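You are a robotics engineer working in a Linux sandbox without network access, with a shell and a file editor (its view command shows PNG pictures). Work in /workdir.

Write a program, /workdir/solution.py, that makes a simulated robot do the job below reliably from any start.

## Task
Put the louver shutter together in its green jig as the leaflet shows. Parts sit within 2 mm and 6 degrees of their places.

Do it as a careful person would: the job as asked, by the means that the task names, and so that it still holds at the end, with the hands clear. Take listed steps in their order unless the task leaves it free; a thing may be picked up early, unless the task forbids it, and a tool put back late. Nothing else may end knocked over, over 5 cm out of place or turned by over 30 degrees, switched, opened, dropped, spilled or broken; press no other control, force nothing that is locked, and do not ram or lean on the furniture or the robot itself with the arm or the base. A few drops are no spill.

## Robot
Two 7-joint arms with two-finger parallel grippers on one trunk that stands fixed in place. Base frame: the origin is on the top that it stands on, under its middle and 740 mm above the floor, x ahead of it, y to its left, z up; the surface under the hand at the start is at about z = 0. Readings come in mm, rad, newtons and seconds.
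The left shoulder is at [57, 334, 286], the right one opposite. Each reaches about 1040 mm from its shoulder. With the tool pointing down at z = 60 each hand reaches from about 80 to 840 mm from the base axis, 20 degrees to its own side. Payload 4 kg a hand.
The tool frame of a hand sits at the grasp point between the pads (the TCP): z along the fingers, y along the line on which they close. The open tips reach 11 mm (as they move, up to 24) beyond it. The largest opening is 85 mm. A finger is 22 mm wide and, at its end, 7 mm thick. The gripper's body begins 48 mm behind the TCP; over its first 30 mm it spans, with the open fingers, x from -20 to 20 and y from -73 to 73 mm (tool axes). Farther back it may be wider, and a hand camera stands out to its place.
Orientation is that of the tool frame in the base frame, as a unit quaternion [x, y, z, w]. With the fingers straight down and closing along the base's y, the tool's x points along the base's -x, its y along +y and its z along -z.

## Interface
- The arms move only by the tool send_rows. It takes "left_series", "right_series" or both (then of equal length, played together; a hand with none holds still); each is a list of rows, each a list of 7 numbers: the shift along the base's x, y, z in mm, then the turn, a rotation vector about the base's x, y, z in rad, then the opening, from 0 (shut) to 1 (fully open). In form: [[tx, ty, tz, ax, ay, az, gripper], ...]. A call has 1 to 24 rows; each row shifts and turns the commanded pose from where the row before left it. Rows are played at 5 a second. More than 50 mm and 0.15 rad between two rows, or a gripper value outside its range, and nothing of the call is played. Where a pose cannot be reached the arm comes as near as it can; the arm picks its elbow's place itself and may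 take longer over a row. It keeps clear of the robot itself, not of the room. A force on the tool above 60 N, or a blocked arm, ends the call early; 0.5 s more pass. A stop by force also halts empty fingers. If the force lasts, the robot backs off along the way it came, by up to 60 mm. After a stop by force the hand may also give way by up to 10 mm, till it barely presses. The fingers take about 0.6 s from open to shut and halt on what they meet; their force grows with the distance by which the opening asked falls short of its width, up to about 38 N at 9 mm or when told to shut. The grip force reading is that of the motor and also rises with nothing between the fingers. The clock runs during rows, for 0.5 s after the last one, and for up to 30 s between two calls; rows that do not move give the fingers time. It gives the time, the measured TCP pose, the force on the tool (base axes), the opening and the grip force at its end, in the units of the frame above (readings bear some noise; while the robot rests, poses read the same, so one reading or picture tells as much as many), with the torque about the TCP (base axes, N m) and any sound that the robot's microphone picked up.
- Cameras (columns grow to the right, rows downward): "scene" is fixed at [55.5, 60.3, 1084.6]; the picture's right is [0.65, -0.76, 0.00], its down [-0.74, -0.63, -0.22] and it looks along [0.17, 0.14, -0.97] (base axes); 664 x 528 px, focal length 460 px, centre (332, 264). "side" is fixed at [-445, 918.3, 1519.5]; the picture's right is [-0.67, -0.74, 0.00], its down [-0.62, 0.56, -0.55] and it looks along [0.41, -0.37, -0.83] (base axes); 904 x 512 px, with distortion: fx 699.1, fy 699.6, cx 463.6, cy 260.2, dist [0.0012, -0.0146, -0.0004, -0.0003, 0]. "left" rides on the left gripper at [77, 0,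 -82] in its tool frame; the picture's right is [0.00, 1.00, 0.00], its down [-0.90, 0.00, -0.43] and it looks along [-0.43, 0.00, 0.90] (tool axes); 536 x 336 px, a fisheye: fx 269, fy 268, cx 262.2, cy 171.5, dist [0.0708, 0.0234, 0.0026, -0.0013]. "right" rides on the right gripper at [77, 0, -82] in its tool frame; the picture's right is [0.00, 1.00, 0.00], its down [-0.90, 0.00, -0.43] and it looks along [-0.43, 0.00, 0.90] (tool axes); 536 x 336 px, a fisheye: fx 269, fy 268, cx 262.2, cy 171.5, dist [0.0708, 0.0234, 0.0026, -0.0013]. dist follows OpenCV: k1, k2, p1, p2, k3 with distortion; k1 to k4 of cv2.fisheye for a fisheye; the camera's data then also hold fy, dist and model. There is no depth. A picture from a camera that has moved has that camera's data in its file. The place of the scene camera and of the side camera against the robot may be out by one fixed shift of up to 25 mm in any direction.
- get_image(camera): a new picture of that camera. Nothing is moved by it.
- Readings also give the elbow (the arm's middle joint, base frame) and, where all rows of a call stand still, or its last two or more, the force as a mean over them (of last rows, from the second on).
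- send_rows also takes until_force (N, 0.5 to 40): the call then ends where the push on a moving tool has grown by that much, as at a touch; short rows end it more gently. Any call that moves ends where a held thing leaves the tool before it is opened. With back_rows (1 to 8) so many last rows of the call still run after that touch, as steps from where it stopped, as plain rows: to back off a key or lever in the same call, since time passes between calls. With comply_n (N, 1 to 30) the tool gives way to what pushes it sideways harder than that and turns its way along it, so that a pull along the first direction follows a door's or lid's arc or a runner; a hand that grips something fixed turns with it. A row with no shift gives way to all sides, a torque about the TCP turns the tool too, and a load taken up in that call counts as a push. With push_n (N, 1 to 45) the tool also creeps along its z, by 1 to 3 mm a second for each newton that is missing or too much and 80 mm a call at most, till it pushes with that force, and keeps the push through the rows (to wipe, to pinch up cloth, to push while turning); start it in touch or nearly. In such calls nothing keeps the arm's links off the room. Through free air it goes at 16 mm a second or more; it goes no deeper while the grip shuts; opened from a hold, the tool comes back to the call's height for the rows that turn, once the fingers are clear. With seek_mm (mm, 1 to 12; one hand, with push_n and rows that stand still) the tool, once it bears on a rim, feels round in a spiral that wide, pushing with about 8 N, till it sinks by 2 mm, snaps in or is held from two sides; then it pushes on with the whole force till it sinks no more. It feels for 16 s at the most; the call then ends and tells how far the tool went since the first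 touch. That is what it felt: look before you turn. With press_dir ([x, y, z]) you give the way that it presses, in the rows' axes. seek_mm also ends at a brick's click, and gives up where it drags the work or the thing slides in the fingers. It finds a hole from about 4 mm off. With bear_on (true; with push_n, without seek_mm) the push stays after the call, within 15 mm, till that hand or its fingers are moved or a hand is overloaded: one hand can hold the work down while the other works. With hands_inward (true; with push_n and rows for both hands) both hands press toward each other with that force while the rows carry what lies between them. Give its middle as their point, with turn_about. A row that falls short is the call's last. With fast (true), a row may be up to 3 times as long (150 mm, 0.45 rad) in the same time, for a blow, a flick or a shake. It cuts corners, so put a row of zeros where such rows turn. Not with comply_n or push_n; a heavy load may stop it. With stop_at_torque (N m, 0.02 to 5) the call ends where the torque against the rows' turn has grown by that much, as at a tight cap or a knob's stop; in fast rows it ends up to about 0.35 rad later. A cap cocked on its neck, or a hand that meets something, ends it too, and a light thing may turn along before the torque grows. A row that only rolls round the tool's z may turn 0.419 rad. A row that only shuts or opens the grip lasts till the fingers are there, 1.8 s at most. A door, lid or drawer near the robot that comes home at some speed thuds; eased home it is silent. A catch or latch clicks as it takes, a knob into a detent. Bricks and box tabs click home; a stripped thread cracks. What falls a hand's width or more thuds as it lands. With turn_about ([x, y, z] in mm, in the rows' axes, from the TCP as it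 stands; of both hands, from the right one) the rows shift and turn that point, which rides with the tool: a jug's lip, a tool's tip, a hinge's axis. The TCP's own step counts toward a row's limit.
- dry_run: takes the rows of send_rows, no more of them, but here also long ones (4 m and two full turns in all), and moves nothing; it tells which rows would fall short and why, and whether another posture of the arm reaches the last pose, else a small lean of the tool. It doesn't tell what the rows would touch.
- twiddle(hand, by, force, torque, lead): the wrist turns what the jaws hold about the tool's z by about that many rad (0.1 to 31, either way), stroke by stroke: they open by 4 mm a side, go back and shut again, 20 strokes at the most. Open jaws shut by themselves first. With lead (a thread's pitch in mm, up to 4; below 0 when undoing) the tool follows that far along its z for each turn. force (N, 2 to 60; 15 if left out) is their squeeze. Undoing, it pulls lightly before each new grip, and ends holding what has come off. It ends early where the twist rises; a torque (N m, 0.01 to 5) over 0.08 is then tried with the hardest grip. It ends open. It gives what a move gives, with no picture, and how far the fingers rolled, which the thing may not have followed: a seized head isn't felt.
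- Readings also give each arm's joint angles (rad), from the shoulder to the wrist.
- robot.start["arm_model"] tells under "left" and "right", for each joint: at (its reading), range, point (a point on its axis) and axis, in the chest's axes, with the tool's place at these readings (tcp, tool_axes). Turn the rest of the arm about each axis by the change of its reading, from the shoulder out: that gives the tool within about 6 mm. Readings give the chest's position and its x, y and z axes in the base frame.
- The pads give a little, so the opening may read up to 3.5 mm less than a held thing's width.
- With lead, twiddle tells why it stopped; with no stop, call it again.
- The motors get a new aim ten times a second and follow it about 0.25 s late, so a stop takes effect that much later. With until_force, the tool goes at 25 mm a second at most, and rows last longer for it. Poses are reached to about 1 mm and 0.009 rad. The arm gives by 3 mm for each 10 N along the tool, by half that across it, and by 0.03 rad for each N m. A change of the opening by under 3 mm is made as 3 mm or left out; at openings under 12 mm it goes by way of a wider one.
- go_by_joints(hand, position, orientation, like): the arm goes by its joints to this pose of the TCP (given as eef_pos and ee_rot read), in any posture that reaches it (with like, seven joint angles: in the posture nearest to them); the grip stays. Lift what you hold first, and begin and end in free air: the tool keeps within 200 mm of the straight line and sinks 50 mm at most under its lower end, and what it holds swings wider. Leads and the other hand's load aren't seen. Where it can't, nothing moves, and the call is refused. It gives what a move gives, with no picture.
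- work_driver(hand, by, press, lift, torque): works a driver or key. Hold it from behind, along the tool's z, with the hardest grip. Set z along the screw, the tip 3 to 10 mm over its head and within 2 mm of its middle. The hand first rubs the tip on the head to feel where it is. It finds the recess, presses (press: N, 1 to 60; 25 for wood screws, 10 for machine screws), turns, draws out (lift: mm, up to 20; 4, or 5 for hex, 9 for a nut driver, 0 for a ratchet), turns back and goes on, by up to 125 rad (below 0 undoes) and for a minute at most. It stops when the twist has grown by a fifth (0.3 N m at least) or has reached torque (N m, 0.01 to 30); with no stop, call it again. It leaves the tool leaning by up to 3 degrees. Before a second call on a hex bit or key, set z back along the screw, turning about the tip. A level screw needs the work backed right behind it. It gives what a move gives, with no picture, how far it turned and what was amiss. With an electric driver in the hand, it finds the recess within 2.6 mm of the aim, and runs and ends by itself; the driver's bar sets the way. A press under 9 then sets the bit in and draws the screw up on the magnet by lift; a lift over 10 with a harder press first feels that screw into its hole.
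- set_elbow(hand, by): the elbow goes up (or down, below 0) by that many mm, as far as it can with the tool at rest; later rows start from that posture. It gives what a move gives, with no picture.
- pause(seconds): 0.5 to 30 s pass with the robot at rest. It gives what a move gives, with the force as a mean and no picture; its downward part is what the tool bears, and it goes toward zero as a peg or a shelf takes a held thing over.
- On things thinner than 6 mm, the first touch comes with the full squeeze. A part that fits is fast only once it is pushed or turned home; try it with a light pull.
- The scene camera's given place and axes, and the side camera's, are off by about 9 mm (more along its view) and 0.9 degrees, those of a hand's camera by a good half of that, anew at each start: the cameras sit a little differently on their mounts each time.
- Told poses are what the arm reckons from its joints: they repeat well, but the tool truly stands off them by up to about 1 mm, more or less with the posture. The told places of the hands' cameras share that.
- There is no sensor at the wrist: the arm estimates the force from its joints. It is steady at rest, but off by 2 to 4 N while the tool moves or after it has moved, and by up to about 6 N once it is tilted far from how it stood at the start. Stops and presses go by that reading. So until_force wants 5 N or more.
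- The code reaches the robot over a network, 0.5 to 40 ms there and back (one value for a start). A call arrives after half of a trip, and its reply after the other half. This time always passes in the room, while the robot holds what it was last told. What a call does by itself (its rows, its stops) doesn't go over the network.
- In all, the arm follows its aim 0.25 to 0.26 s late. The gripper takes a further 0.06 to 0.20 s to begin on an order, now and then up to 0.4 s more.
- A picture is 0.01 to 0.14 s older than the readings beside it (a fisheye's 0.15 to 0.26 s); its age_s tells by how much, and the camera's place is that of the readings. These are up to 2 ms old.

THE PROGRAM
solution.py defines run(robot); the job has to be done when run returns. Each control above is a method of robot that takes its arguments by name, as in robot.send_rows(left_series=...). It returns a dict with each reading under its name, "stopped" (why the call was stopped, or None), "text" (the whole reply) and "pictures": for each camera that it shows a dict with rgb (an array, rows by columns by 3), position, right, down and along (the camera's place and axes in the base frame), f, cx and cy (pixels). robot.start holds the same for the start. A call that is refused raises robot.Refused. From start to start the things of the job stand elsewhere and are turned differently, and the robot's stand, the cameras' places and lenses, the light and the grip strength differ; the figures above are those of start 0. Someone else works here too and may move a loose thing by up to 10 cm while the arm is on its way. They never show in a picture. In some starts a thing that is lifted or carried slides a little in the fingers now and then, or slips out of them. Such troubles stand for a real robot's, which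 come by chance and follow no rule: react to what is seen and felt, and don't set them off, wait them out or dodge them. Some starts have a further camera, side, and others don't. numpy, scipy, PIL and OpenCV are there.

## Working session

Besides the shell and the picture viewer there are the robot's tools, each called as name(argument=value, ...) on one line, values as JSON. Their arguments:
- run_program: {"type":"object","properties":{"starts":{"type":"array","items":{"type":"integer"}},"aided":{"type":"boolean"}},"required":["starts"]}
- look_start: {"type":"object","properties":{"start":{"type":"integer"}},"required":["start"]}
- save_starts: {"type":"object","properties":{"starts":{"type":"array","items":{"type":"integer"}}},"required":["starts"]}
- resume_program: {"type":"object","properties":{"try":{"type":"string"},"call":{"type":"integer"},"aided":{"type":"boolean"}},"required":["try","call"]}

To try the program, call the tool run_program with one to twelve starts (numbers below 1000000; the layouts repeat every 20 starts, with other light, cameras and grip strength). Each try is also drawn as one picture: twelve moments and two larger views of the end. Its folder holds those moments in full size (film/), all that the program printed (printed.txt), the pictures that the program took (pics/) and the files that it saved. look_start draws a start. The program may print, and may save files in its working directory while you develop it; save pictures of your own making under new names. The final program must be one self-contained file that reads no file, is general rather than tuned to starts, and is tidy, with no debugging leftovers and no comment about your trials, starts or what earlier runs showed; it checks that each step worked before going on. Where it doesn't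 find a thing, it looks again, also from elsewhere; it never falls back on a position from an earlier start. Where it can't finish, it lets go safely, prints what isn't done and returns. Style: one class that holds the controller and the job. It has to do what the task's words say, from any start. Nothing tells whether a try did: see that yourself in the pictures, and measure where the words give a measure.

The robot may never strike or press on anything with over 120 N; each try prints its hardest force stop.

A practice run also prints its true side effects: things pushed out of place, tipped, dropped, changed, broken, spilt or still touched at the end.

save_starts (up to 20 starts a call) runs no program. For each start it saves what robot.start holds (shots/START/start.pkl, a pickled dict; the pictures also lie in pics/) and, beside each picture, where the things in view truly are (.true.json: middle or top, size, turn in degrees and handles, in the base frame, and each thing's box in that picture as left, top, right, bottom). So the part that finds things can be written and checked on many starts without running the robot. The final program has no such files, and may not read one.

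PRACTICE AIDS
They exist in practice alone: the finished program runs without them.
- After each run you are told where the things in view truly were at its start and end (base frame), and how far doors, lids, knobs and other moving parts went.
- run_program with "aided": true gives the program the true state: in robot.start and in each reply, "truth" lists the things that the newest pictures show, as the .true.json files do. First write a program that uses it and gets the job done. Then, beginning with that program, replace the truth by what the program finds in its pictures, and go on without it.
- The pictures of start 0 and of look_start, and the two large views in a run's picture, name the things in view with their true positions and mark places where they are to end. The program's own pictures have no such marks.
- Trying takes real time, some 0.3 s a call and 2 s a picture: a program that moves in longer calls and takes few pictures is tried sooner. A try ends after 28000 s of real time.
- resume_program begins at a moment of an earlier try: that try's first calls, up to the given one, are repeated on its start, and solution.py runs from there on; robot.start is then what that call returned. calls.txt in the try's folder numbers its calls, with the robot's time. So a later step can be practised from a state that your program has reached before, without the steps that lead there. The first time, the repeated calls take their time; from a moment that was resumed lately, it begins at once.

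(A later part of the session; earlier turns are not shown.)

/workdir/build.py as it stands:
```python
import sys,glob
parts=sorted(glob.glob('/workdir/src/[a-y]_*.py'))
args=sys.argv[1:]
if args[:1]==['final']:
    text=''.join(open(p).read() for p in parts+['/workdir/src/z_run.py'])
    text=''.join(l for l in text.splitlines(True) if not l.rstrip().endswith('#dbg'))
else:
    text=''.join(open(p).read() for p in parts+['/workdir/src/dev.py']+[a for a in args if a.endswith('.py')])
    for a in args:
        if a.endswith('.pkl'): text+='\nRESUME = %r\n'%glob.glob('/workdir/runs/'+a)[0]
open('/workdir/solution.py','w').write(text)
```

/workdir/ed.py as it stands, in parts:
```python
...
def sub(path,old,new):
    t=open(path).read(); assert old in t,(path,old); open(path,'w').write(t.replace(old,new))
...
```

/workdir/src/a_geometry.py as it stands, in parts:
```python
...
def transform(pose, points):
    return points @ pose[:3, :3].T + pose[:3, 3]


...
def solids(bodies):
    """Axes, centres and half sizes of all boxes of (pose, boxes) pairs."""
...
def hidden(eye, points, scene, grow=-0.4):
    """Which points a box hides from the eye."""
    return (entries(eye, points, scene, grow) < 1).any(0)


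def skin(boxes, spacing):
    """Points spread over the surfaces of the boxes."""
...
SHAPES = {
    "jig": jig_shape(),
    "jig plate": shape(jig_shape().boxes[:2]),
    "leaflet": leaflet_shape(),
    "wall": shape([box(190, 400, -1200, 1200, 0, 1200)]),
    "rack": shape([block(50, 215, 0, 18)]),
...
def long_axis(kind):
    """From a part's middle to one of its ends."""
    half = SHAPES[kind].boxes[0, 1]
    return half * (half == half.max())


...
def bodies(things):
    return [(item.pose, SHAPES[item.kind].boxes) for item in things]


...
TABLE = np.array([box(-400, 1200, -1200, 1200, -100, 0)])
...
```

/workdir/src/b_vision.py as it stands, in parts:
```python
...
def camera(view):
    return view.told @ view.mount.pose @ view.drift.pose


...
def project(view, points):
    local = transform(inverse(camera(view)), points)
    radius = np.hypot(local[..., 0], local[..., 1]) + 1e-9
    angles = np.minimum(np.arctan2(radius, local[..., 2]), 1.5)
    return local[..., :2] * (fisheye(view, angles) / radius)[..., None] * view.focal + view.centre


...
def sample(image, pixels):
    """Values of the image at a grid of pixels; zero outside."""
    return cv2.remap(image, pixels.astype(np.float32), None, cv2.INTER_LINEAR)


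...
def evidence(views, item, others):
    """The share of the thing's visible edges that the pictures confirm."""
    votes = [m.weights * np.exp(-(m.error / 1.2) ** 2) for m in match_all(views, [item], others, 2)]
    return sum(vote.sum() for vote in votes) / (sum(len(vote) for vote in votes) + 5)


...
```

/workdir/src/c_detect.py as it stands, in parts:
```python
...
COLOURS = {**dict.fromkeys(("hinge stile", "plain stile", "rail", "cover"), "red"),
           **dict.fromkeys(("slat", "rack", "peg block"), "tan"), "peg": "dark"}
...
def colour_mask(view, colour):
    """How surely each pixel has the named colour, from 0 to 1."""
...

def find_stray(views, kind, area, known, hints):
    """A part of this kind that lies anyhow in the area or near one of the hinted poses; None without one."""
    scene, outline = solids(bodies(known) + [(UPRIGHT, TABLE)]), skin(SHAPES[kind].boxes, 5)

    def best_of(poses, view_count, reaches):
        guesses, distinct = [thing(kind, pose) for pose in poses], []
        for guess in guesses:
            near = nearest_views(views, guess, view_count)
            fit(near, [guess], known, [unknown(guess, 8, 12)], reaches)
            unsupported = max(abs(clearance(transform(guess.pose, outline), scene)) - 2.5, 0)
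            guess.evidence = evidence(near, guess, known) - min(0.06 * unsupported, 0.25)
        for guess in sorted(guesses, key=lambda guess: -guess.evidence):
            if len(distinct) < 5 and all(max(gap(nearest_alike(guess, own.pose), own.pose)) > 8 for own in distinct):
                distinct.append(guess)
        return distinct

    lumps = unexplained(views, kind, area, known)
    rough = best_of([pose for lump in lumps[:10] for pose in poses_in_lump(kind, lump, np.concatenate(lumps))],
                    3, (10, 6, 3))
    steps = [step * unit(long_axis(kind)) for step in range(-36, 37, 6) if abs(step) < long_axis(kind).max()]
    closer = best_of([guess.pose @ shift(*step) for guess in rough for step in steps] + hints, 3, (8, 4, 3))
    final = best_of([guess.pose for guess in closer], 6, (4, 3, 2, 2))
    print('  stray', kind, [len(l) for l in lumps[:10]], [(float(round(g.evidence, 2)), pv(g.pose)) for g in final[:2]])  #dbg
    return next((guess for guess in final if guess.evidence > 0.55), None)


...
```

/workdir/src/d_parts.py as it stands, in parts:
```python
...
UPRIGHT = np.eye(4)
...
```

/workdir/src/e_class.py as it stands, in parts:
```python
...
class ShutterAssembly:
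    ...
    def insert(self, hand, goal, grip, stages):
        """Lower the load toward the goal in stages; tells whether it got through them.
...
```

```bash
cd /workdir; sed -n 360,700p src/e_class.py; cat src/dev.py src/z_run.py
```

```text
    def plan(self, place, endings):
        """How to take up one of the parts for the place.

        Best is one grip for the whole way, then a new grip from the table or in the air, and last just
        to get the part into the open. Parts that have gone astray come first, then the nearest.
        """
        goal = matching_pose(place, self.jig)
        items = sorted((item for item in self.loose if item.kind == place.kind), key=lambda item: gap(item.pose, goal)[0])
        if not items:
            raise RuntimeError(f"no {place.kind} is to be seen")
        choices = self.any_grips(place.kind, DETOUR_COST)
        useful = sorted(endings + [choice for choice in choices if choice.grip.seats], key=lambda choice: choice.cost)
        for group in ([item for item in items if item.stray], items):
            best, bound = None, WORST_PLAN
            for rank, item in enumerate(group):
                for plan in self.picks(item, useful, bound - rank)[:1]:
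                    best, bound = plan, plan.cost + rank
            for item in group:
                best = self.plan_handover(item, endings, best.cost if best else WORST_PLAN) or best
            for item in group:
                best = best or next(iter(self.picks(item, choices)), None)
            if best:
                return best
        self.fixtures.append(items[0])
        self.loose.remove(items[0])
        raise RuntimeError(f"there is no way to take hold of the {place.kind}")

    def free_spots(self, item, near):
        """Poses with room round the part, among the things on the table or in the empty jig; the nearest first."""
        table = Delaunay([known.pose[:2, 3] for known in self.things() if known.kind != "wall"])
        grounds = [shift(*point) for point in itertools.product(range(200, 560, 45), range(-540, 660, 45))
                   if table.find_simplex(point) >= 0]
        if item.kind in FRAME_KINDS:
            grounds += [self.jig.pose @ shift(x, y, JIG_PAD) for x in (-25, 25) for y in (-50, 0, 50)]
        grounds.sort(key=lambda ground: np.hypot(ground[0, 3] - 380, ground[1, 3] - near[1]))
        scene = solids(bodies([known for known in self.things() if known is not item]) + [(UPRIGHT, TRUNK)])
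        points = skin(SHAPES[item.kind].boxes, 15)
        for ground, yaw, rest in itertools.product(grounds, range(0, 360, 30), PARTS[item.kind].rests):
            pose = ground @ spin(Z, yaw) @ rest
            if clearance(transform(pose, points) + 20 * Z, scene) > 19:
                yield pose

    # ------------------------------------------------------------ handling a part

    def set_opening(self, hand, opening):
        self.opening[hand] = opening
        self.follow(hand, [self.tool(hand)] * 3)

    def trim(self, hand, goal):
        """Bring the tool as near to a close goal as the steps of the arm's aim allow."""
        for _ in range(4):
            miss = offset(self.tool(hand), goal) / AIM_STEP
            step = np.trunc(miss + 0.43 * np.sign(miss)) * AIM_STEP
            if not step.any():
                break
            end = moved(self.tool(hand), step[:3], step[3:])
            if not self.follow(hand, blend(self.tool(hand), end, stride=15) + [end]):
                raise RuntimeError(f"the {hand} hand fell short: {self.reading['stopped']}")

    def slide(self, hand, step, stride=14.0, **options):
        """Shift the tool along a straight line; tells whether it got all the way."""
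        tool = self.tool(hand)
        return self.follow(hand, blend(tool, moved(tool, step), stride=stride), **options)

    def holds(self, hand, width):
        return max(width - 4.5, 1.2) < self.reading[hand + "_width"] < width + 2

    def grasp(self, hand, item, stance, reach, spread):
        """Look at the part from that far short of the stance, then go in and shut the fingers on it."""
        grip = inverse(item.pose) @ stance.tool
        self.opening[hand] = min(stance.opening + 20, FULL_OPENING)
        self.travel(hand, moved(stance.tool, reach * stance.way))
        view = self.picture(hand)
        fit([view], [item], self.things(), [spread], (10, 6, 3, 2))
        print('  look', round(evidence([view], item, self.things()), 2), pv(item.pose), 'moved', offset(spread.prior, item.pose)[:3].round(1), self.robot.true(item))  #dbg
        if evidence([view], item, self.things()) < 0.42:
            raise RuntimeError(f"the {item.kind} is not where it was")
        goal = item.pose @ grip
        self.opening[hand] = stance.opening
        self.trim(hand, moved(goal, reach * stance.way))
        self.slide(hand, (goal - self.tool(hand))[:3, 3] @ stance.way * stance.way, 5.0, until_force=10)
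        if gap(self.tool(hand), goal)[0] < 3.5:
            self.set_opening(hand, 0.0)
            print('  gripped', self.reading[hand + '_width'], self.reading[hand + '_grip_force'], self.reading[hand + '_ft_force'], pv(inverse(goal) @ self.tool(hand)))  #dbg
            if self.holds(hand, stance.width):
                item.grip, item.width = inverse(grip), stance.width
                self.held = {hand: item, other(hand): None}
                return
            self.set_opening(hand, stance.opening)
        self.slide(hand, reach * stance.way)
        raise RuntimeError(f"the fingers did not get the {item.kind}")

    def pick(self, hand, item, stance):
        lowest = transform(stance.tool, gripper_skin(stance.opening))[:, 2].min()
        reach = max(LOOK_HEIGHT - lowest, 30) / stance.way[2]
        self.take_over(hand)
        try:
            self.grasp(hand, item, stance, reach, unknown(item, (3, 3, 0.5), (0.7, 0.7, 3)) if item.stray else resting(item, 3))
        finally:
            self.loose.remove(item)
        if not self.slide(hand, (reach + 5) * stance.way):
            raise RuntimeError(f"the {item.kind} did not come up: {self.reading['stopped']}")

    def hand_over(self, giver, meeting):
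        """Pass the load to the other hand in the air."""
        item, taker = self.held[giver], other(giver)
        self.travel(giver, meeting.pose @ meeting.stances[giver].tool)
        self.measure_load(giver)
        item.pose = self.tool(giver) @ item.grip
        stance = meeting.stances[taker]
        self.grasp(taker, item, stance_at(item.pose @ stance.tool, stance.width), 40, unknown(item, 1.5, 1))
        self.set_opening(giver, meeting.stances[giver].opening)
        self.slide(giver, -60 * self.tool(giver)[:3, 2])
        self.take_over(taker)

    def put_down(self, hand, stance):
        """Lower the load till it touches, and leave it there."""
        item = self.held[hand]
        self.slide(hand, min(stance.tool[2, 3] + 20 - self.tool(hand)[2, 3], 0) * Z, 5.0, until_force=8)
        self.slide(hand, (stance.tool[2, 3] - 1.5 - self.tool(hand)[2, 3]) * Z, 2.0, until_force=8)
        self.set_opening(hand, stance.opening)
        item.pose, item.stray, self.held[hand] = stance.tool @ item.grip, False, None
        self.loose.append(item)
        self.slide(hand, 50 * Z)

    def put_aside(self, hand, place):
        """Put the load on the free spot from which it can best go on to the place."""
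        item, tool, scene = self.held[hand], self.tool(hand), solids(self.furniture())
        middle, endings, choices = (tool + self.jig.pose @ place.pose)[:3, 3] / 2, self.endings(place), []
        for spot in self.free_spots(item, middle):
            stance = best_stance(hand, spot @ PARTS[item.kind].alike @ inverse(item.grip), item.width, scene, bound=12)
            if stance:
                onward = [plan.cost for plan in self.picks(thing(item.kind, spot), endings)]
                choices.append((stance.cost + min(onward, default=WORST_PLAN), stance))
            if len(choices) == SPOTS_COMPARED:
                break
        for _, stance in sorted(choices, key=lambda choice: choice[0]):
            if self.route(hand, moved(stance.tool, 45 * Z)):
                print('  aside', pv(stance.tool @ item.grip), round(_, 1), len(choices))  #dbg
                self.travel(hand, moved(stance.tool, 45 * Z))
                return self.put_down(hand, stance)
        lowest = transform(tool @ item.grip, skin(SHAPES[item.kind].boxes, 20))[:, 2].min()
        self.put_down(hand, stance_at(moved(tool, -lowest * Z), item.width))

    def measure_load(self, hand):
        """Find how the part sits in the fingers."""
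        item, view, tool = self.held[hand], self.picture(hand), self.tool(hand)
        if not self.holds(hand, item.width):
            raise RuntimeError(f"the {item.kind} slipped out of the hand")
        for scale in (1, 2.5):
            guesses = [tool @ shift(x * scale, 0, z * scale) @ spin(Y, pivot * scale) @ item.grip
                       for x, z in ((0, 0), (0, 4), (4, 0), (-4, 0)) for pivot in (0, -4, 4, -8, 8)]
            item.pose = guesses[0]
            play = (1, 0.5, 2.5) if item.kind == "peg" else (2, 1, 3)
            spread = unknown(item, np.multiply(play, (scale, 1, scale)), (1, 3 * scale, 1), tool[:3, :3])
            seen = self.measure(view, item, guesses, spread)
            print('  in hand', round(seen, 2), pv(inverse(item.grip) @ inverse(tool) @ item.pose), self.reading[hand + '_width'], self.robot.true(item))  #dbg
            if seen > 0.4:
                item.grip = inverse(tool) @ item.pose
                return

    def insert(self, hand, goal, grip, stages):
        """Lower the load toward the goal in stages; tells whether it got through them.

        A stage shifts the load along the goal's x and y, turns it about y and z, and lowers it to a height.
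        """
        def height():
            return (inverse(goal) @ self.tool(hand) @ grip)[2, 3]

        for x, y, tilt, yaw, low in stages:
            self.trim(hand, goal @ shift(x, y, height()) @ spin(Z, yaw) @ spin(Y, tilt) @ inverse(grip))
            before = pv(inverse(goal) @ self.tool(hand) @ grip)  #dbg
            self.slide(hand, (low - height()) * goal[:3, 2], 1.3, until_force=12)
            print('  insert', before, '->', pv(inverse(goal) @ self.tool(hand) @ grip), self.reading[hand + '_ft_force'])  #dbg
            if height() > max(low, 0) + 3.5:
                return False
        return True

    def feel_for_hole(self, hand):
        """Let the load, which bears on a rim, feel round for its hole; tells whether it sank in."""
        start = self.tool(hand)
        self.follow(hand, [start] * 2, push_n=10, seek_mm=5, press_dir=[0, 0, -1])
        print('  seek', offset(start, self.tool(hand))[:3].round(1), self.reading['text'][-300:].split('chest')[0])  #dbg
        return start[2, 3] - self.tool(hand)[2, 3] > 6

    def seat(self, hand, place):
        """Put the load into its place and let it go; tells False if this grip does not serve for that."""
        item, kind, goal = self.held[hand], PARTS[place.kind], matching_pose(place, self.jig)
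        tools = goal @ kind.alike @ inverse(item.grip)
        tools = tools[tools[:, :3, 2] @ goal[:3, 2] < -0.7]
        stance = best_stance(hand, tools, item.width, solids(self.furniture()), kind.shortfalls)
        if not stance:
            return False
        way, low, turn = goal[:3, 2], stance.shortfall, inverse(goal) @ stance.tool @ item.grip
        aside = 11 * (item.kind == "peg") * stance.tool[:3, 1]
        hover = moved(stance.tool, (kind.entry + kind.hover) * way + aside)
        if not self.route(hand, hover):
            return False
        self.travel(hand, hover)
        watched = np.sign((inverse(goal) @ stance.tool @ CAMERA)[0, 3])
        for end, nudge in ((watched, 0), (-watched, 0), (watched, 1.2), (-watched, -1.2)):
            self.measure_load(hand)
            goal = matching_pose(place, self.jig)
            stages = [(x * end + nudge, y, tilt * end, yaw * end, height) for x, y, tilt, yaw, height in kind.stages]
            done = self.insert(hand, goal, item.grip @ inverse(turn), stages + [(0, 0, 0, 0, low or -1.5)])
            if item.kind == "peg":
                done = done or self.feel_for_hole(hand)
            elif done:
                self.measure_load(hand)
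                done = misfit(item, self.tool(hand) @ item.grip, goal)[1] < (low + kind.entry) / 2
            if done:
                break
            self.slide(hand, (hover - self.tool(hand))[:3, 3] @ way * way)
            self.slide(hand, aside)
        else:
            raise RuntimeError("it does not go in")
        self.set_opening(hand, stance.opening)
        item.pose, item.stray = goal @ turn, False
        self.held[hand], place.item = None, item
        self.slide(hand, (45 - low) * way)
        return True

    def station_over(self, hand, height):
        """A pose of the tool at that height over where it is, as upright as the arm allows."""
        tool = moved(self.tool(hand), (height - self.tool(hand)[2, 3]) * Z)
        stations = [upright(tool, share) for share in (1, 0.75, 0.5, 0.25, 0)]
        return next((pose for pose in stations if effort(hand, pose) < np.inf), tool)

    def inspect(self, hand, place):
        """Look at a seated part; tells how far it is to the side of its place and over it."""
        item, goal = place.item, matching_pose(place, self.jig)
        self.travel(hand, self.station_over(hand, 100))
        item.pose = moved(item.pose, goal[:3, 3] - item.pose[:3, 3])
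        guesses = [moved(item.pose, rise * goal[:3, 2]) for rise in np.arange(0, PARTS[place.kind].entry, 2.5)]
        seen = self.measure(self.picture(hand), item, guesses, unknown(item, (1, 1, 8), (1, 1, 1), goal[:3, :3]))
        print('  confirm', round(seen, 2), pv(inverse(self.jig.pose @ place.pose) @ nearest_alike(item, self.jig.pose @ place.pose)), np.round(misfit(item, item.pose, goal), 1), self.robot.true(item))  #dbg
        return misfit(item, item.pose, goal) if seen > 0.45 else (np.inf, np.inf)

    def press(self, hand, place, height):
        """Push home with the shut fingers a part that stands that high; tells how high it is felt to end."""
        goal, half = matching_pose(place, self.jig), SHAPES[place.kind].boxes[:, 1].max(0)
        top = transform(goal, (half[2] + height / 2) * Z)
        top[2] = goal[2, 3] + np.abs(goal[2, :3]) @ half
        tool = self.station_over(hand, 100)
        tips = transform(tool, gripper_skin(0.0))
        tool = moved(tool, top - tips[tips[:, 2] < tips[:, 2].min() + 1].mean(0))
        self.opening[hand] = 0.0
        self.travel(hand, moved(tool, (height + 8) * Z))
        self.trim(hand, moved(tool, (height + 8) * Z))
        self.slide(hand, -(height + 8 + 10) * Z, 1.5, until_force=PRESS_FORCE)
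        felt = self.tool(hand)[2, 3] - tool[2, 3]
        print('  press', round(felt, 1), self.reading[hand + '_ft_force'], self.robot.true(place.item))  #dbg
        self.slide(hand, 30 * Z)
        return felt

    def confirm(self, hand, place):
        """Make sure that a part which was let go is home; pegs are a push fit."""
        if place.kind == "peg":
            aside, height = 0, abs(self.press(hand, place, PARTS["peg"].shortfalls[0]))
        else:
            aside, height = self.inspect(hand, place)
            if aside < 4 and 3 < height < PARTS[place.kind].entry - 4:
                self.press(hand, place, height)
                aside, height = self.inspect(hand, place)
        if aside > 4 or height > 3:
            place.item = None
            raise RuntimeError("it is not in its place")

    # ------------------------------------------------------------ the job

    def bring(self, place):
        """Take a part to the place, with a new grip on the way if no one grip serves at both ends."""
        for _ in range(4):
            t0 = _time.process_time()  #dbg
            plan = self.plan(place, self.endings(place))
            print(place.name, 'call', self.robot.n, plan.hand, 'cost %.1f %.1f' % (plan.cost, plan.stance.cost), 'grip', pv(inverse(plan.item.pose) @ plan.stance.tool), plan.stance.opening, 'MEET ' + pv(plan.meeting.pose) + pv(plan.meeting.stances[other(plan.hand)].tool) if plan.meeting else '', 'cpu %.1f' % (_time.process_time() - t0))  #dbg
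            self.pick(plan.hand, plan.item, plan.stance)
            if plan.meeting:
                self.hand_over(plan.hand, plan.meeting)
            if self.seat(self.active, place):
                return self.confirm(self.active, place)
            self.measure_load(self.active)
            self.put_aside(self.active, place)
        raise RuntimeError("there is no way to bring it")

    def free_hands(self, place):
        """Put down what is held, and lift the hands clear of the work."""
        for hand, item in self.held.items():
            if item:
                self.set_opening(hand, 0.0)
                if not self.holds(hand, item.width):
                    self.held[hand] = None
        for hand in sorted(HANDS, key=lambda hand: bool(self.held[hand])):
            if self.held[hand]:
                self.take_over(hand)
            self.rise(hand, 100)
            if self.held[hand]:
                self.measure_load(hand)
                self.put_aside(hand, place)

    def fill(self, place):
        """Get a part into the place; after a mishap, take stock where it happened and try again."""
        mishap = None
        for _ in range(ATTEMPTS):
            try:
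                if mishap is not None:
                    self.free_hands(place)
                    self.search(mishap, place)
                return None if place.item else self.bring(place)
            except (RuntimeError, self.robot.Refused) as trouble:
                print(f"{place.name}: {trouble}")
                self.robot.mishap(self)  #dbg
                mishap = self.tool(self.active)[:3, 3]
        raise RuntimeError(f"{place.name} could not be put in")

    def run(self):
        place = self.places[0]
        try:
            self.survey()
            for place in self.places:
                if place.item: continue  #dbg
                self.robot.checkpoint(self)  #dbg
                self.fill(place)
        except (RuntimeError, self.robot.Refused) as trouble:
            print(f"Giving up: {trouble}.")
        try:
            self.free_hands(place)
            for hand in HANDS:
                self.park(hand)
        except (RuntimeError, self.robot.Refused) as trouble:
            print(f"The hands are not parked: {trouble}.")
        empty = [place.name for place in self.places if not place.item]
        print("Not done: " + ", ".join(empty) if empty else "The shutter is together.")


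# ======== development harness (not part of the final file)
import pickle as _pickle, time as _time, traceback as _tb


import builtins as _b
_log = open('log.txt', 'w')


def print(*a):
    _b.print(*a, file=_log, flush=True)
    if not (str(a[0]).startswith('  ') or 'call' in a[1:2] or a[0] == 'jig'): _b.print(*a)


class _Recorder:
    def __init__(s, robot):
        s._r = robot; s.start = robot.start; s.Refused = robot.Refused; s.n = 0; s.t0 = _time.time(); s.truth = None
        s._f = open('replies.pkl', 'wb'); s._dump('start', {}, robot.start)

    def _dump(s, name, kw, r):
        if isinstance(r, dict):
            r = dict(r)
            r['pictures'] = {k: dict(p, rgb=cv2.imencode('.png', p['rgb'])[1]) for k, p in (r.get('pictures') or {}).items() if k in HANDS}
        _pickle.dump((name, kw, r), s._f); s._f.flush()

    def true(s, item):
        near = [t for t in getattr(s, 'truth', None) or [] if item.kind.split()[-1] in t['name']]
        if not near: return ''
        t = min(near, key=lambda t: np.linalg.norm(item.pose[:3, 3] - t['centre']))
        d = np.array(t['centre']) - item.pose[:3, 3] + (item.kind == 'hinge stile') * 2.75 * item.pose[:3, 1]
        return 'true-est %s tilt %s' % ((d @ item.pose[:3, :3]).round(1), t['tilt']) if np.linalg.norm(d) < 25 else ''

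    def checkpoint(s, job):
        _pickle.dump({k: v for k, v in vars(job).items() if k not in ('robot', 'reading')}, open('state_%03d.pkl' % s.n, 'wb'))

    def mishap(s, job):
        s.checkpoint(job); kinds = set(job.missing()) | {i.kind for i in job.held.values() if i}
        print('MISHAP at call', s.n, job.active, pv(job.tool(job.active)), kinds)

    def __getattr__(s, name):
        f = getattr(s._r, name)
        def call(**kw):
            try:
                r = f(**kw)
            except s.Refused as e:
                s._dump(name, kw, 'REFUSED ' + str(e)); print('REFUSED', name, e); raise
            s.n += 1; s._dump(name, kw, r); s.truth = r.get('truth')
            if r.get('stopped'): print('   [%d]' % s.n, r['stopped'][:90])
            return r
        return call


def run(robot):
    rec = _Recorder(robot)
    if 'RESUME' in globals():
        job = ShutterAssembly.__new__(ShutterAssembly)
        vars(job).update(_pickle.load(open(RESUME, 'rb')), robot=rec, reading=robot.start)
        rec.n = int(RESUME[-7:-4])
        if 'left_eef_pos' not in job.reading:
            job.reading = rec.pause(seconds=0.5)
    else:
        job = ShutterAssembly(rec)
    try:
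        experiment(job) if 'experiment' in globals() else job.run()
    except Exception:
        print(_tb.format_exc())
    print('calls', rec.n, 'real', round(_time.time() - rec.t0), 'cpu', round(_time.process_time()), 'robot t', job.reading['t'])


def run(robot):
    ShutterAssembly(robot).run()
```

```bash
cd /workdir; cat sf.py one.py lib.py exp/drops.py ed.py; python3 sf.py 021_start2 234 peg 2>&1 | tail -20
```

```text
# stray finder on the pictures after a mishap:  sf.py RUN STATE kind [nviews]
from one import *
run,st,kind=sys.argv[1],int(sys.argv[2]),sys.argv[3]; n=int(sys.argv[4]) if len(sys.argv)>4 else 3
job,log,view=at(run,st)
idx=[i for i in range(st,len(log)) if log[i][0]=='get_image'][:n]
views=[view(i) for i in idx]
c=np.array(log[st][2].get(job.active+'_eef_pos') or log[st-1][2][job.active+'_eef_pos'])
area=[(m-250,m+250) for m in c[:2]] if n<7 else TABLE_AREA
known=job.things()
T=[t for i in idx for t in log[i][2].get('truth') or [] if kind.split()[-1] in t['name']]
T={tuple(t['centre']):t for t in T if min([np.linalg.norm(k.pose[:3,3]-t['centre']) for k in known])>6}
print('truth',[(t['centre'],t['yaw'],t['tilt']) for t in T.values()])
t0=time.time(); it=find_stray(views,kind,area,known,[]); print('%.1fs'%(time.time()-t0))
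ims=[]
for v in (nearest_views(views,it,3) if it else views[:3]):
    im=draw(v,[it] if it else [],known,s=1); m=(colour_mask(v,COLOURS[kind])*255).astype(np.uint8)
    ims.append(np.vstack([im,np.dstack([m]*3)]))
cv2.imwrite('/tmp/a.png',np.hstack(ims))
# rebuild the job and a view at one picture of a run
from lib import *
def at(run,call):
    log=load(run); d=sorted(glob.glob(f'runs/{run}*/'),key=len)[0]
    f=[f for f in sorted(glob.glob(d+'state_*.pkl')) if int(f[-7:-4])<=call][-1]
    job=ShutterAssembly.__new__(ShutterAssembly); vars(job).update(pickle.load(open(f,'rb')))
    class R:
        def pause(s,**k): return log[s.i-1][2]
        def get_image(s,**k): return log[s.i][2]
        def true(s,i): return ''
    job.robot=R()
    def view(i):
        assert log[i][0]=='get_image',[j for j in range(max(i-15,0),min(i+15,len(log))) if log[j][0]=='get_image']
        job.robot.i=i; return job.picture(log[i][1]['camera'])
    return job,log,view
import glob,pickle,sys,time
_time=time
for _p in sorted(glob.glob('/workdir/src/[a-y]_*.py')): exec(compile(open(_p).read(),_p,'exec'))
np.set_printoptions(precision=2,suppress=True,linewidth=170)
def load(run):
    out=[]; f=open(sorted(glob.glob(f"/workdir/runs/{run}*/replies.pkl"),key=lambda p:(len(p),p))[0],'rb')
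    while True:
        try: n,kw,r=pickle.load(f)
        except EOFError: return out
        if isinstance(r,dict):
            for p in r['pictures'].values(): p['rgb']=cv2.imdecode(p['rgb'],1)
        out.append((n,kw,r))
class End(Exception): pass
class Replay:
    class Refused(Exception): pass
    def __init__(s,run,stop=None): s.log=load(run); s.start=s.log[0][2]; s.n=0; s.stop=stop
    def checkpoint(s,job): pass
    def mishap(s,job): pass
    def true(s,item): return ''
    def __getattr__(s,name):
        def call(**kw):
            if s.n+1>=len(s.log) or s.n==s.stop: raise End()
            s.n+=1; n,k,r=s.log[s.n]
            if n!=name: raise End(f'diverged at {s.n}: {n} vs {name}')
            if isinstance(r,str): raise s.Refused(r)
            return r
        return call
def pv(p):
    return '(%.1f %.1f %.1f | %.1f %.1f %.1f)'%(*p[:3,3],*Rotation.from_matrix(p[:3,:3]).as_euler('xyz',degrees=True))
def draw(view,items,others=(),s=2,crop=None):
    im=cv2.resize(view.rgb[...,::-1].astype(np.uint8),None,fx=s,fy=s,interpolation=cv2.INTER_CUBIC)
    edge=cv2.Canny(cv2.resize((view.clear>.99).astype(np.uint8)*255,None,fx=s,fy=s),50,100)>0; im[edge]=(255,0,0)
    for m in match_all([view],list(items),list(others),2):
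        px=project(view,transform(m.item.pose,m.points))
        for a,w,e in zip(px,m.weights,m.error):
            cv2.circle(im,tuple(np.round((a+.5)*s-.5).astype(int)),1 if s>2 else 0,(0,255,255) if w>0 and abs(e)<1.2 else (255,0,255),-1)
    return im


# ---- injected slips: the fingers open at a random moment of a carry
def experiment(job):
    import random
    rnd = random.Random(int(abs(job.reading['left_eef_pos'][0]) * 10) + globals().get('SEED', 0))
    rec, follow, grasp, state = job.robot, job.follow, job.grasp, Record(left=None, n=Counter())

    def my_grasp(hand, item, *a):
        grasp(hand, item, *a)
        k = sum(1 for p in job.places if p.item)
        state.left = None
        if state.n[k] < 2 and rnd.random() < DROP.get(item.kind, DROP.get('*', 0)) / (1 + 2 * state.n[k]):
            state.left = rnd.choice([rnd.randint(1, 5), rnd.randint(3, 16)]); state.k = k

    def my_follow(hand, poses, **o):
        if state.left is None or not job.held[hand] or o or gap(job.tool(hand), poses[-1])[0] < 8:
            return follow(hand, poses, **o)
        if len(poses) <= state.left:
            state.left -= len(poses); return follow(hand, poses, **o)
        n, state.left = state.left, None; state.n[state.k] += 1
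        rows = job.rows(hand, poses)[:n + 3]
        for r in rows[n:]: r[6] = (job.held[hand].width + 14) / 85
        print('  INJECT', job.held[hand].kind, pv(poses[n] @ job.held[hand].grip))
        job.reading = rec.send_rows(**{hand + '_series': rows})
        job.reading['stopped'] = 'injected slip'
        return False
    job.follow, job.grasp = my_follow, my_grasp
    job.run()
def cut(path,a,b,new):
    t=open(path).read(); i=t.index(a); j=t.index(b,i) if b else len(t); open(path,'w').write(t[:i]+new+t[j:])
def sub(path,old,new):
    t=open(path).read(); assert old in t,(path,old); open(path,'w').write(t.replace(old,new))
A,B,C,D,E=('/workdir/src/'+n for n in ('a_geometry.py','b_vision.py','c_detect.py','d_parts.py','e_class.py'))
truth [([311.0, 111.0, 21.0], -10.0, 90), ([259.0, 151.0, 45.0], -37.0, 3)]
  stray peg [252, 17, 14, 12, 12, 11] [(0.89, '(296.4 376.7 2.3 | -160.0 89.6 -158.3)'), (0.87, '(310.8 110.9 21.8 | 164.0 87.9 -116.3)')]
1.7s
```

View /tmp/a.png

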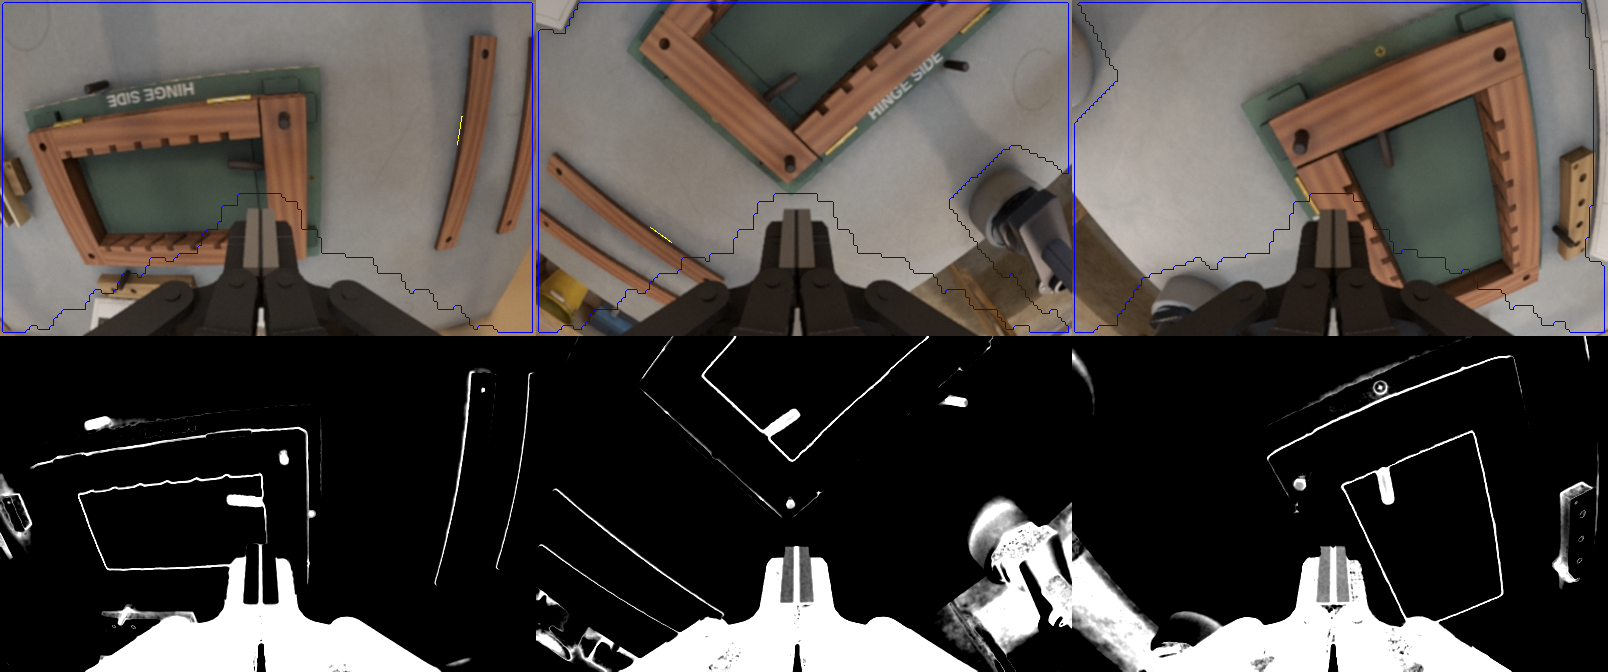

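```bash
cd /workdir; cat > /tmp/e.py <<'EOF'
import sys; sys.path.insert(0,'/workdir')
from ed import *
sub(C,'''def find_stray(views, kind, area, known, hints):
    """A part of this kind that lies anyhow in the area or near one of the hinted poses; None without one."""
    scene, outline = solids(bodies(known) + [(UPRIGHT, TABLE)]), skin(SHAPES[kind].boxes, 5)
''','''def find_stray(views, kind, area, known, hints):
    """A part of this kind that lies anyhow in the area or near one of the hinted poses; None without one."""
    scene, outline = solids(bodies(known) + [(UPRIGHT, TABLE)]), skin(SHAPES[kind].boxes, 5)
    masks = {id(view): np.dstack([colour_mask(view, COLOURS[kind]) * view.clear, view.clear]) for view in views}

    def coloured(near, pose):
        spine = transform(pose, np.outer(np.linspace(-0.8, 0.8, 9), long_axis(kind)))
        votes = sum(~hidden(camera(view)[:3, 3], spine, scene) @ sample(masks[id(view)], project(view, spine)[None])[0]
                    for view in near)
        return min(votes[0] / (0.7 * votes[1] + 1), 1)
''')
sub(C,'''            guess.evidence = evidence(near, guess, known) - min(0.06 * unsupported, 0.25)
''','''            doubt = min(0.06 * unsupported, 0.25) + 0.4 * (1 - coloured(near, guess.pose))
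            guess.evidence = evidence(near, guess, known) - doubt
''')
EOF
python3 /tmp/e.py; python3 sf.py 021_start2 234 peg 2>&1 | tail -3; grep -H MISHAP runs/02[0-2]*/log.txt runs/02[0-2]*/printed.txt | cut -c1-170 | sort -u | head -40
```

```text
truth [([311.0, 111.0, 21.0], -10.0, 90), ([259.0, 151.0, 45.0], -37.0, 3)]
  stray peg [252, 17, 14, 12, 12, 11] [(0.87, '(310.8 110.9 21.8 | 164.0 87.9 -116.3)'), (0.67, '(258.6 150.2 58.2 | 0.6 -4.4 77.3)')]
1.9s
runs/021_start0/log.txt:MISHAP at call 118 right (217.6 222.0 85.0 | -179.9 -11.8 -179.5) {'hinge stile'}
runs/021_start0/log.txt:MISHAP at call 146 right (265.7 224.9 84.9 | -179.9 -12.0 -150.1) {'hinge stile'}
runs/021_start0/log.txt:MISHAP at call 176 right (266.4 224.7 85.7 | -179.9 -11.9 -149.8) {'hinge stile'}
runs/021_start0/log.txt:MISHAP at call 202 right (264.7 224.2 84.6 | -180.0 -11.8 -149.9) {'hinge stile'}
runs/021_start0/log.txt:MISHAP at call 225 right (266.6 224.6 80.3 | 180.0 -11.9 -149.4) {'hinge stile'}
runs/021_start0/log.txt:MISHAP at call 71 left (214.4 450.0 85.5 | 179.8 24.2 -6.3) {'hinge stile'}
runs/021_start0/printed.txt:MISHAP at call 118 right (217.6 222.0 85.0 | -179.9 -11.8 -179.5) {'hinge stile'}
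runs/021_start0/printed.txt:MISHAP at call 146 right (265.7 224.9 84.9 | -179.9 -12.0 -150.1) {'hinge stile'}
runs/021_start0/printed.txt:MISHAP at call 176 right (266.4 224.7 85.7 | -179.9 -11.9 -149.8) {'hinge stile'}
runs/021_start0/printed.txt:MISHAP at call 202 right (264.7 224.2 84.6 | -180.0 -11.8 -149.9) {'hinge stile'}
runs/021_start0/printed.txt:MISHAP at call 225 right (266.6 224.6 80.3 | 180.0 -11.9 -149.4) {'hinge stile'}
runs/021_start0/printed.txt:MISHAP at call 71 left (214.4 450.0 85.5 | 179.8 24.2 -6.3) {'hinge stile'}
runs/021_start1/log.txt:MISHAP at call 481 left (340.5 62.6 100.2 | -179.7 -0.1 2.7) {'slat'}
runs/021_start1/log.txt:MISHAP at call 542 right (342.7 74.5 72.1 | -137.1 20.3 18.0) {'slat'}
runs/021_start1/log.txt:MISHAP at call 545 right (342.5 74.5 110.5 | -137.2 20.2 18.0) {'slat'}
runs/021_start1/log.txt:MISHAP at call 548 right (342.5 74.5 110.3 | -137.1 20.3 18.0) {'slat'}
runs/021_start1/log.txt:MISHAP at call 551 right (342.5 74.5 110.3 | -137.1 20.3 18.0) {'slat'}
runs/021_start1/log.txt:MISHAP at call 554 right (342.5 74.5 110.3 | -137.1 20.3 18.0) {'slat'}
runs/021_start1/printed.txt:MISHAP at call 481 left (340.5 62.6 100.2 | -179.7 -0.1 2.7) {'slat'}
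runs/021_start1/printed.txt:MISHAP at call 542 right (342.7 74.5 72.1 | -137.1 20.3 18.0) {'slat'}
runs/021_start1/printed.txt:MISHAP at call 545 right (342.5 74.5 110.5 | -137.2 20.2 18.0) {'slat'}
runs/021_start1/printed.txt:MISHAP at call 548 right (342.5 74.5 110.3 | -137.1 20.3 18.0) {'slat'}
runs/021_start1/printed.txt:MISHAP at call 551 right (342.5 74.5 110.3 | -137.1 20.3 18.0) {'slat'}
runs/021_start1/printed.txt:MISHAP at call 554 right (342.5 74.5 110.3 | -137.1 20.3 18.0) {'slat'}
runs/021_start10/log.txt:MISHAP at call 193 right (259.2 150.4 99.8 | 179.7 -0.2 44.9) {'peg'}
runs/021_start10/log.txt:MISHAP at call 237 right (259.2 151.3 119.6 | -179.6 -7.9 45.1) {'peg'}
runs/021_start10/log.txt:MISHAP at call 288 right (260.4 151.1 118.5 | 179.9 -5.0 44.9) {'peg'}
runs/021_start10/log.txt:MISHAP at call 341 right (261.3 153.4 118.4 | -179.8 -2.3 44.6) {'peg'}
runs/021_start10/log.txt:MISHAP at call 391 right (260.5 153.5 118.6 | -179.7 -3.4 45.1) {'peg'}
runs/021_start10/log.txt:MISHAP at call 437 right (260.1 152.2 119.4 | 179.7 -3.8 44.7) {'peg'}
runs/021_start10/printed.txt:MISHAP at call 193 right (259.2 150.4 99.8 | 179.7 -0.2 44.9) {'peg'}
runs/021_start10/printed.txt:MISHAP at call 237 right (259.2 151.3 119.6 | -179.6 -7.9 45.1) {'peg'}
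runs/021_start10/printed.txt:MISHAP at call 288 right (260.4 151.1 118.5 | 179.9 -5.0 44.9) {'peg'}
runs/021_start10/printed.txt:MISHAP at call 341 right (261.3 153.4 118.4 | -179.8 -2.3 44.6) {'peg'}
runs/021_start10/printed.txt:MISHAP at call 391 right (260.5 153.5 118.6 | -179.7 -3.4 45.1) {'peg'}
runs/021_start10/printed.txt:MISHAP at call 437 right (260.1 152.2 119.4 | 179.7 -3.8 44.7) {'peg'}
runs/021_start12/log.txt:MISHAP at call 102 right (312.6 220.4 76.3 | 179.9 -0.1 -29.7) {'hinge stile'}
runs/021_start12/log.txt:MISHAP at call 157 right (380.5 -549.4 319.9 | -179.9 -0.3 -115.2) {'hinge stile'}
runs/021_start12/log.txt:MISHAP at call 199 right (360.3 -619.4 319.6 | -179.8 0.1 -79.9) {'hinge stile'}
runs/021_start12/log.txt:MISHAP at call 237 right (329.7 -680.3 319.4 | 179.9 -0.3 -45.0) {'hinge stile'}
```

```bash
cd /workdir; python3 build.py; python3 -c "import ast;ast.parse(open('solution.py').read())"
```

```text
(no output)
```

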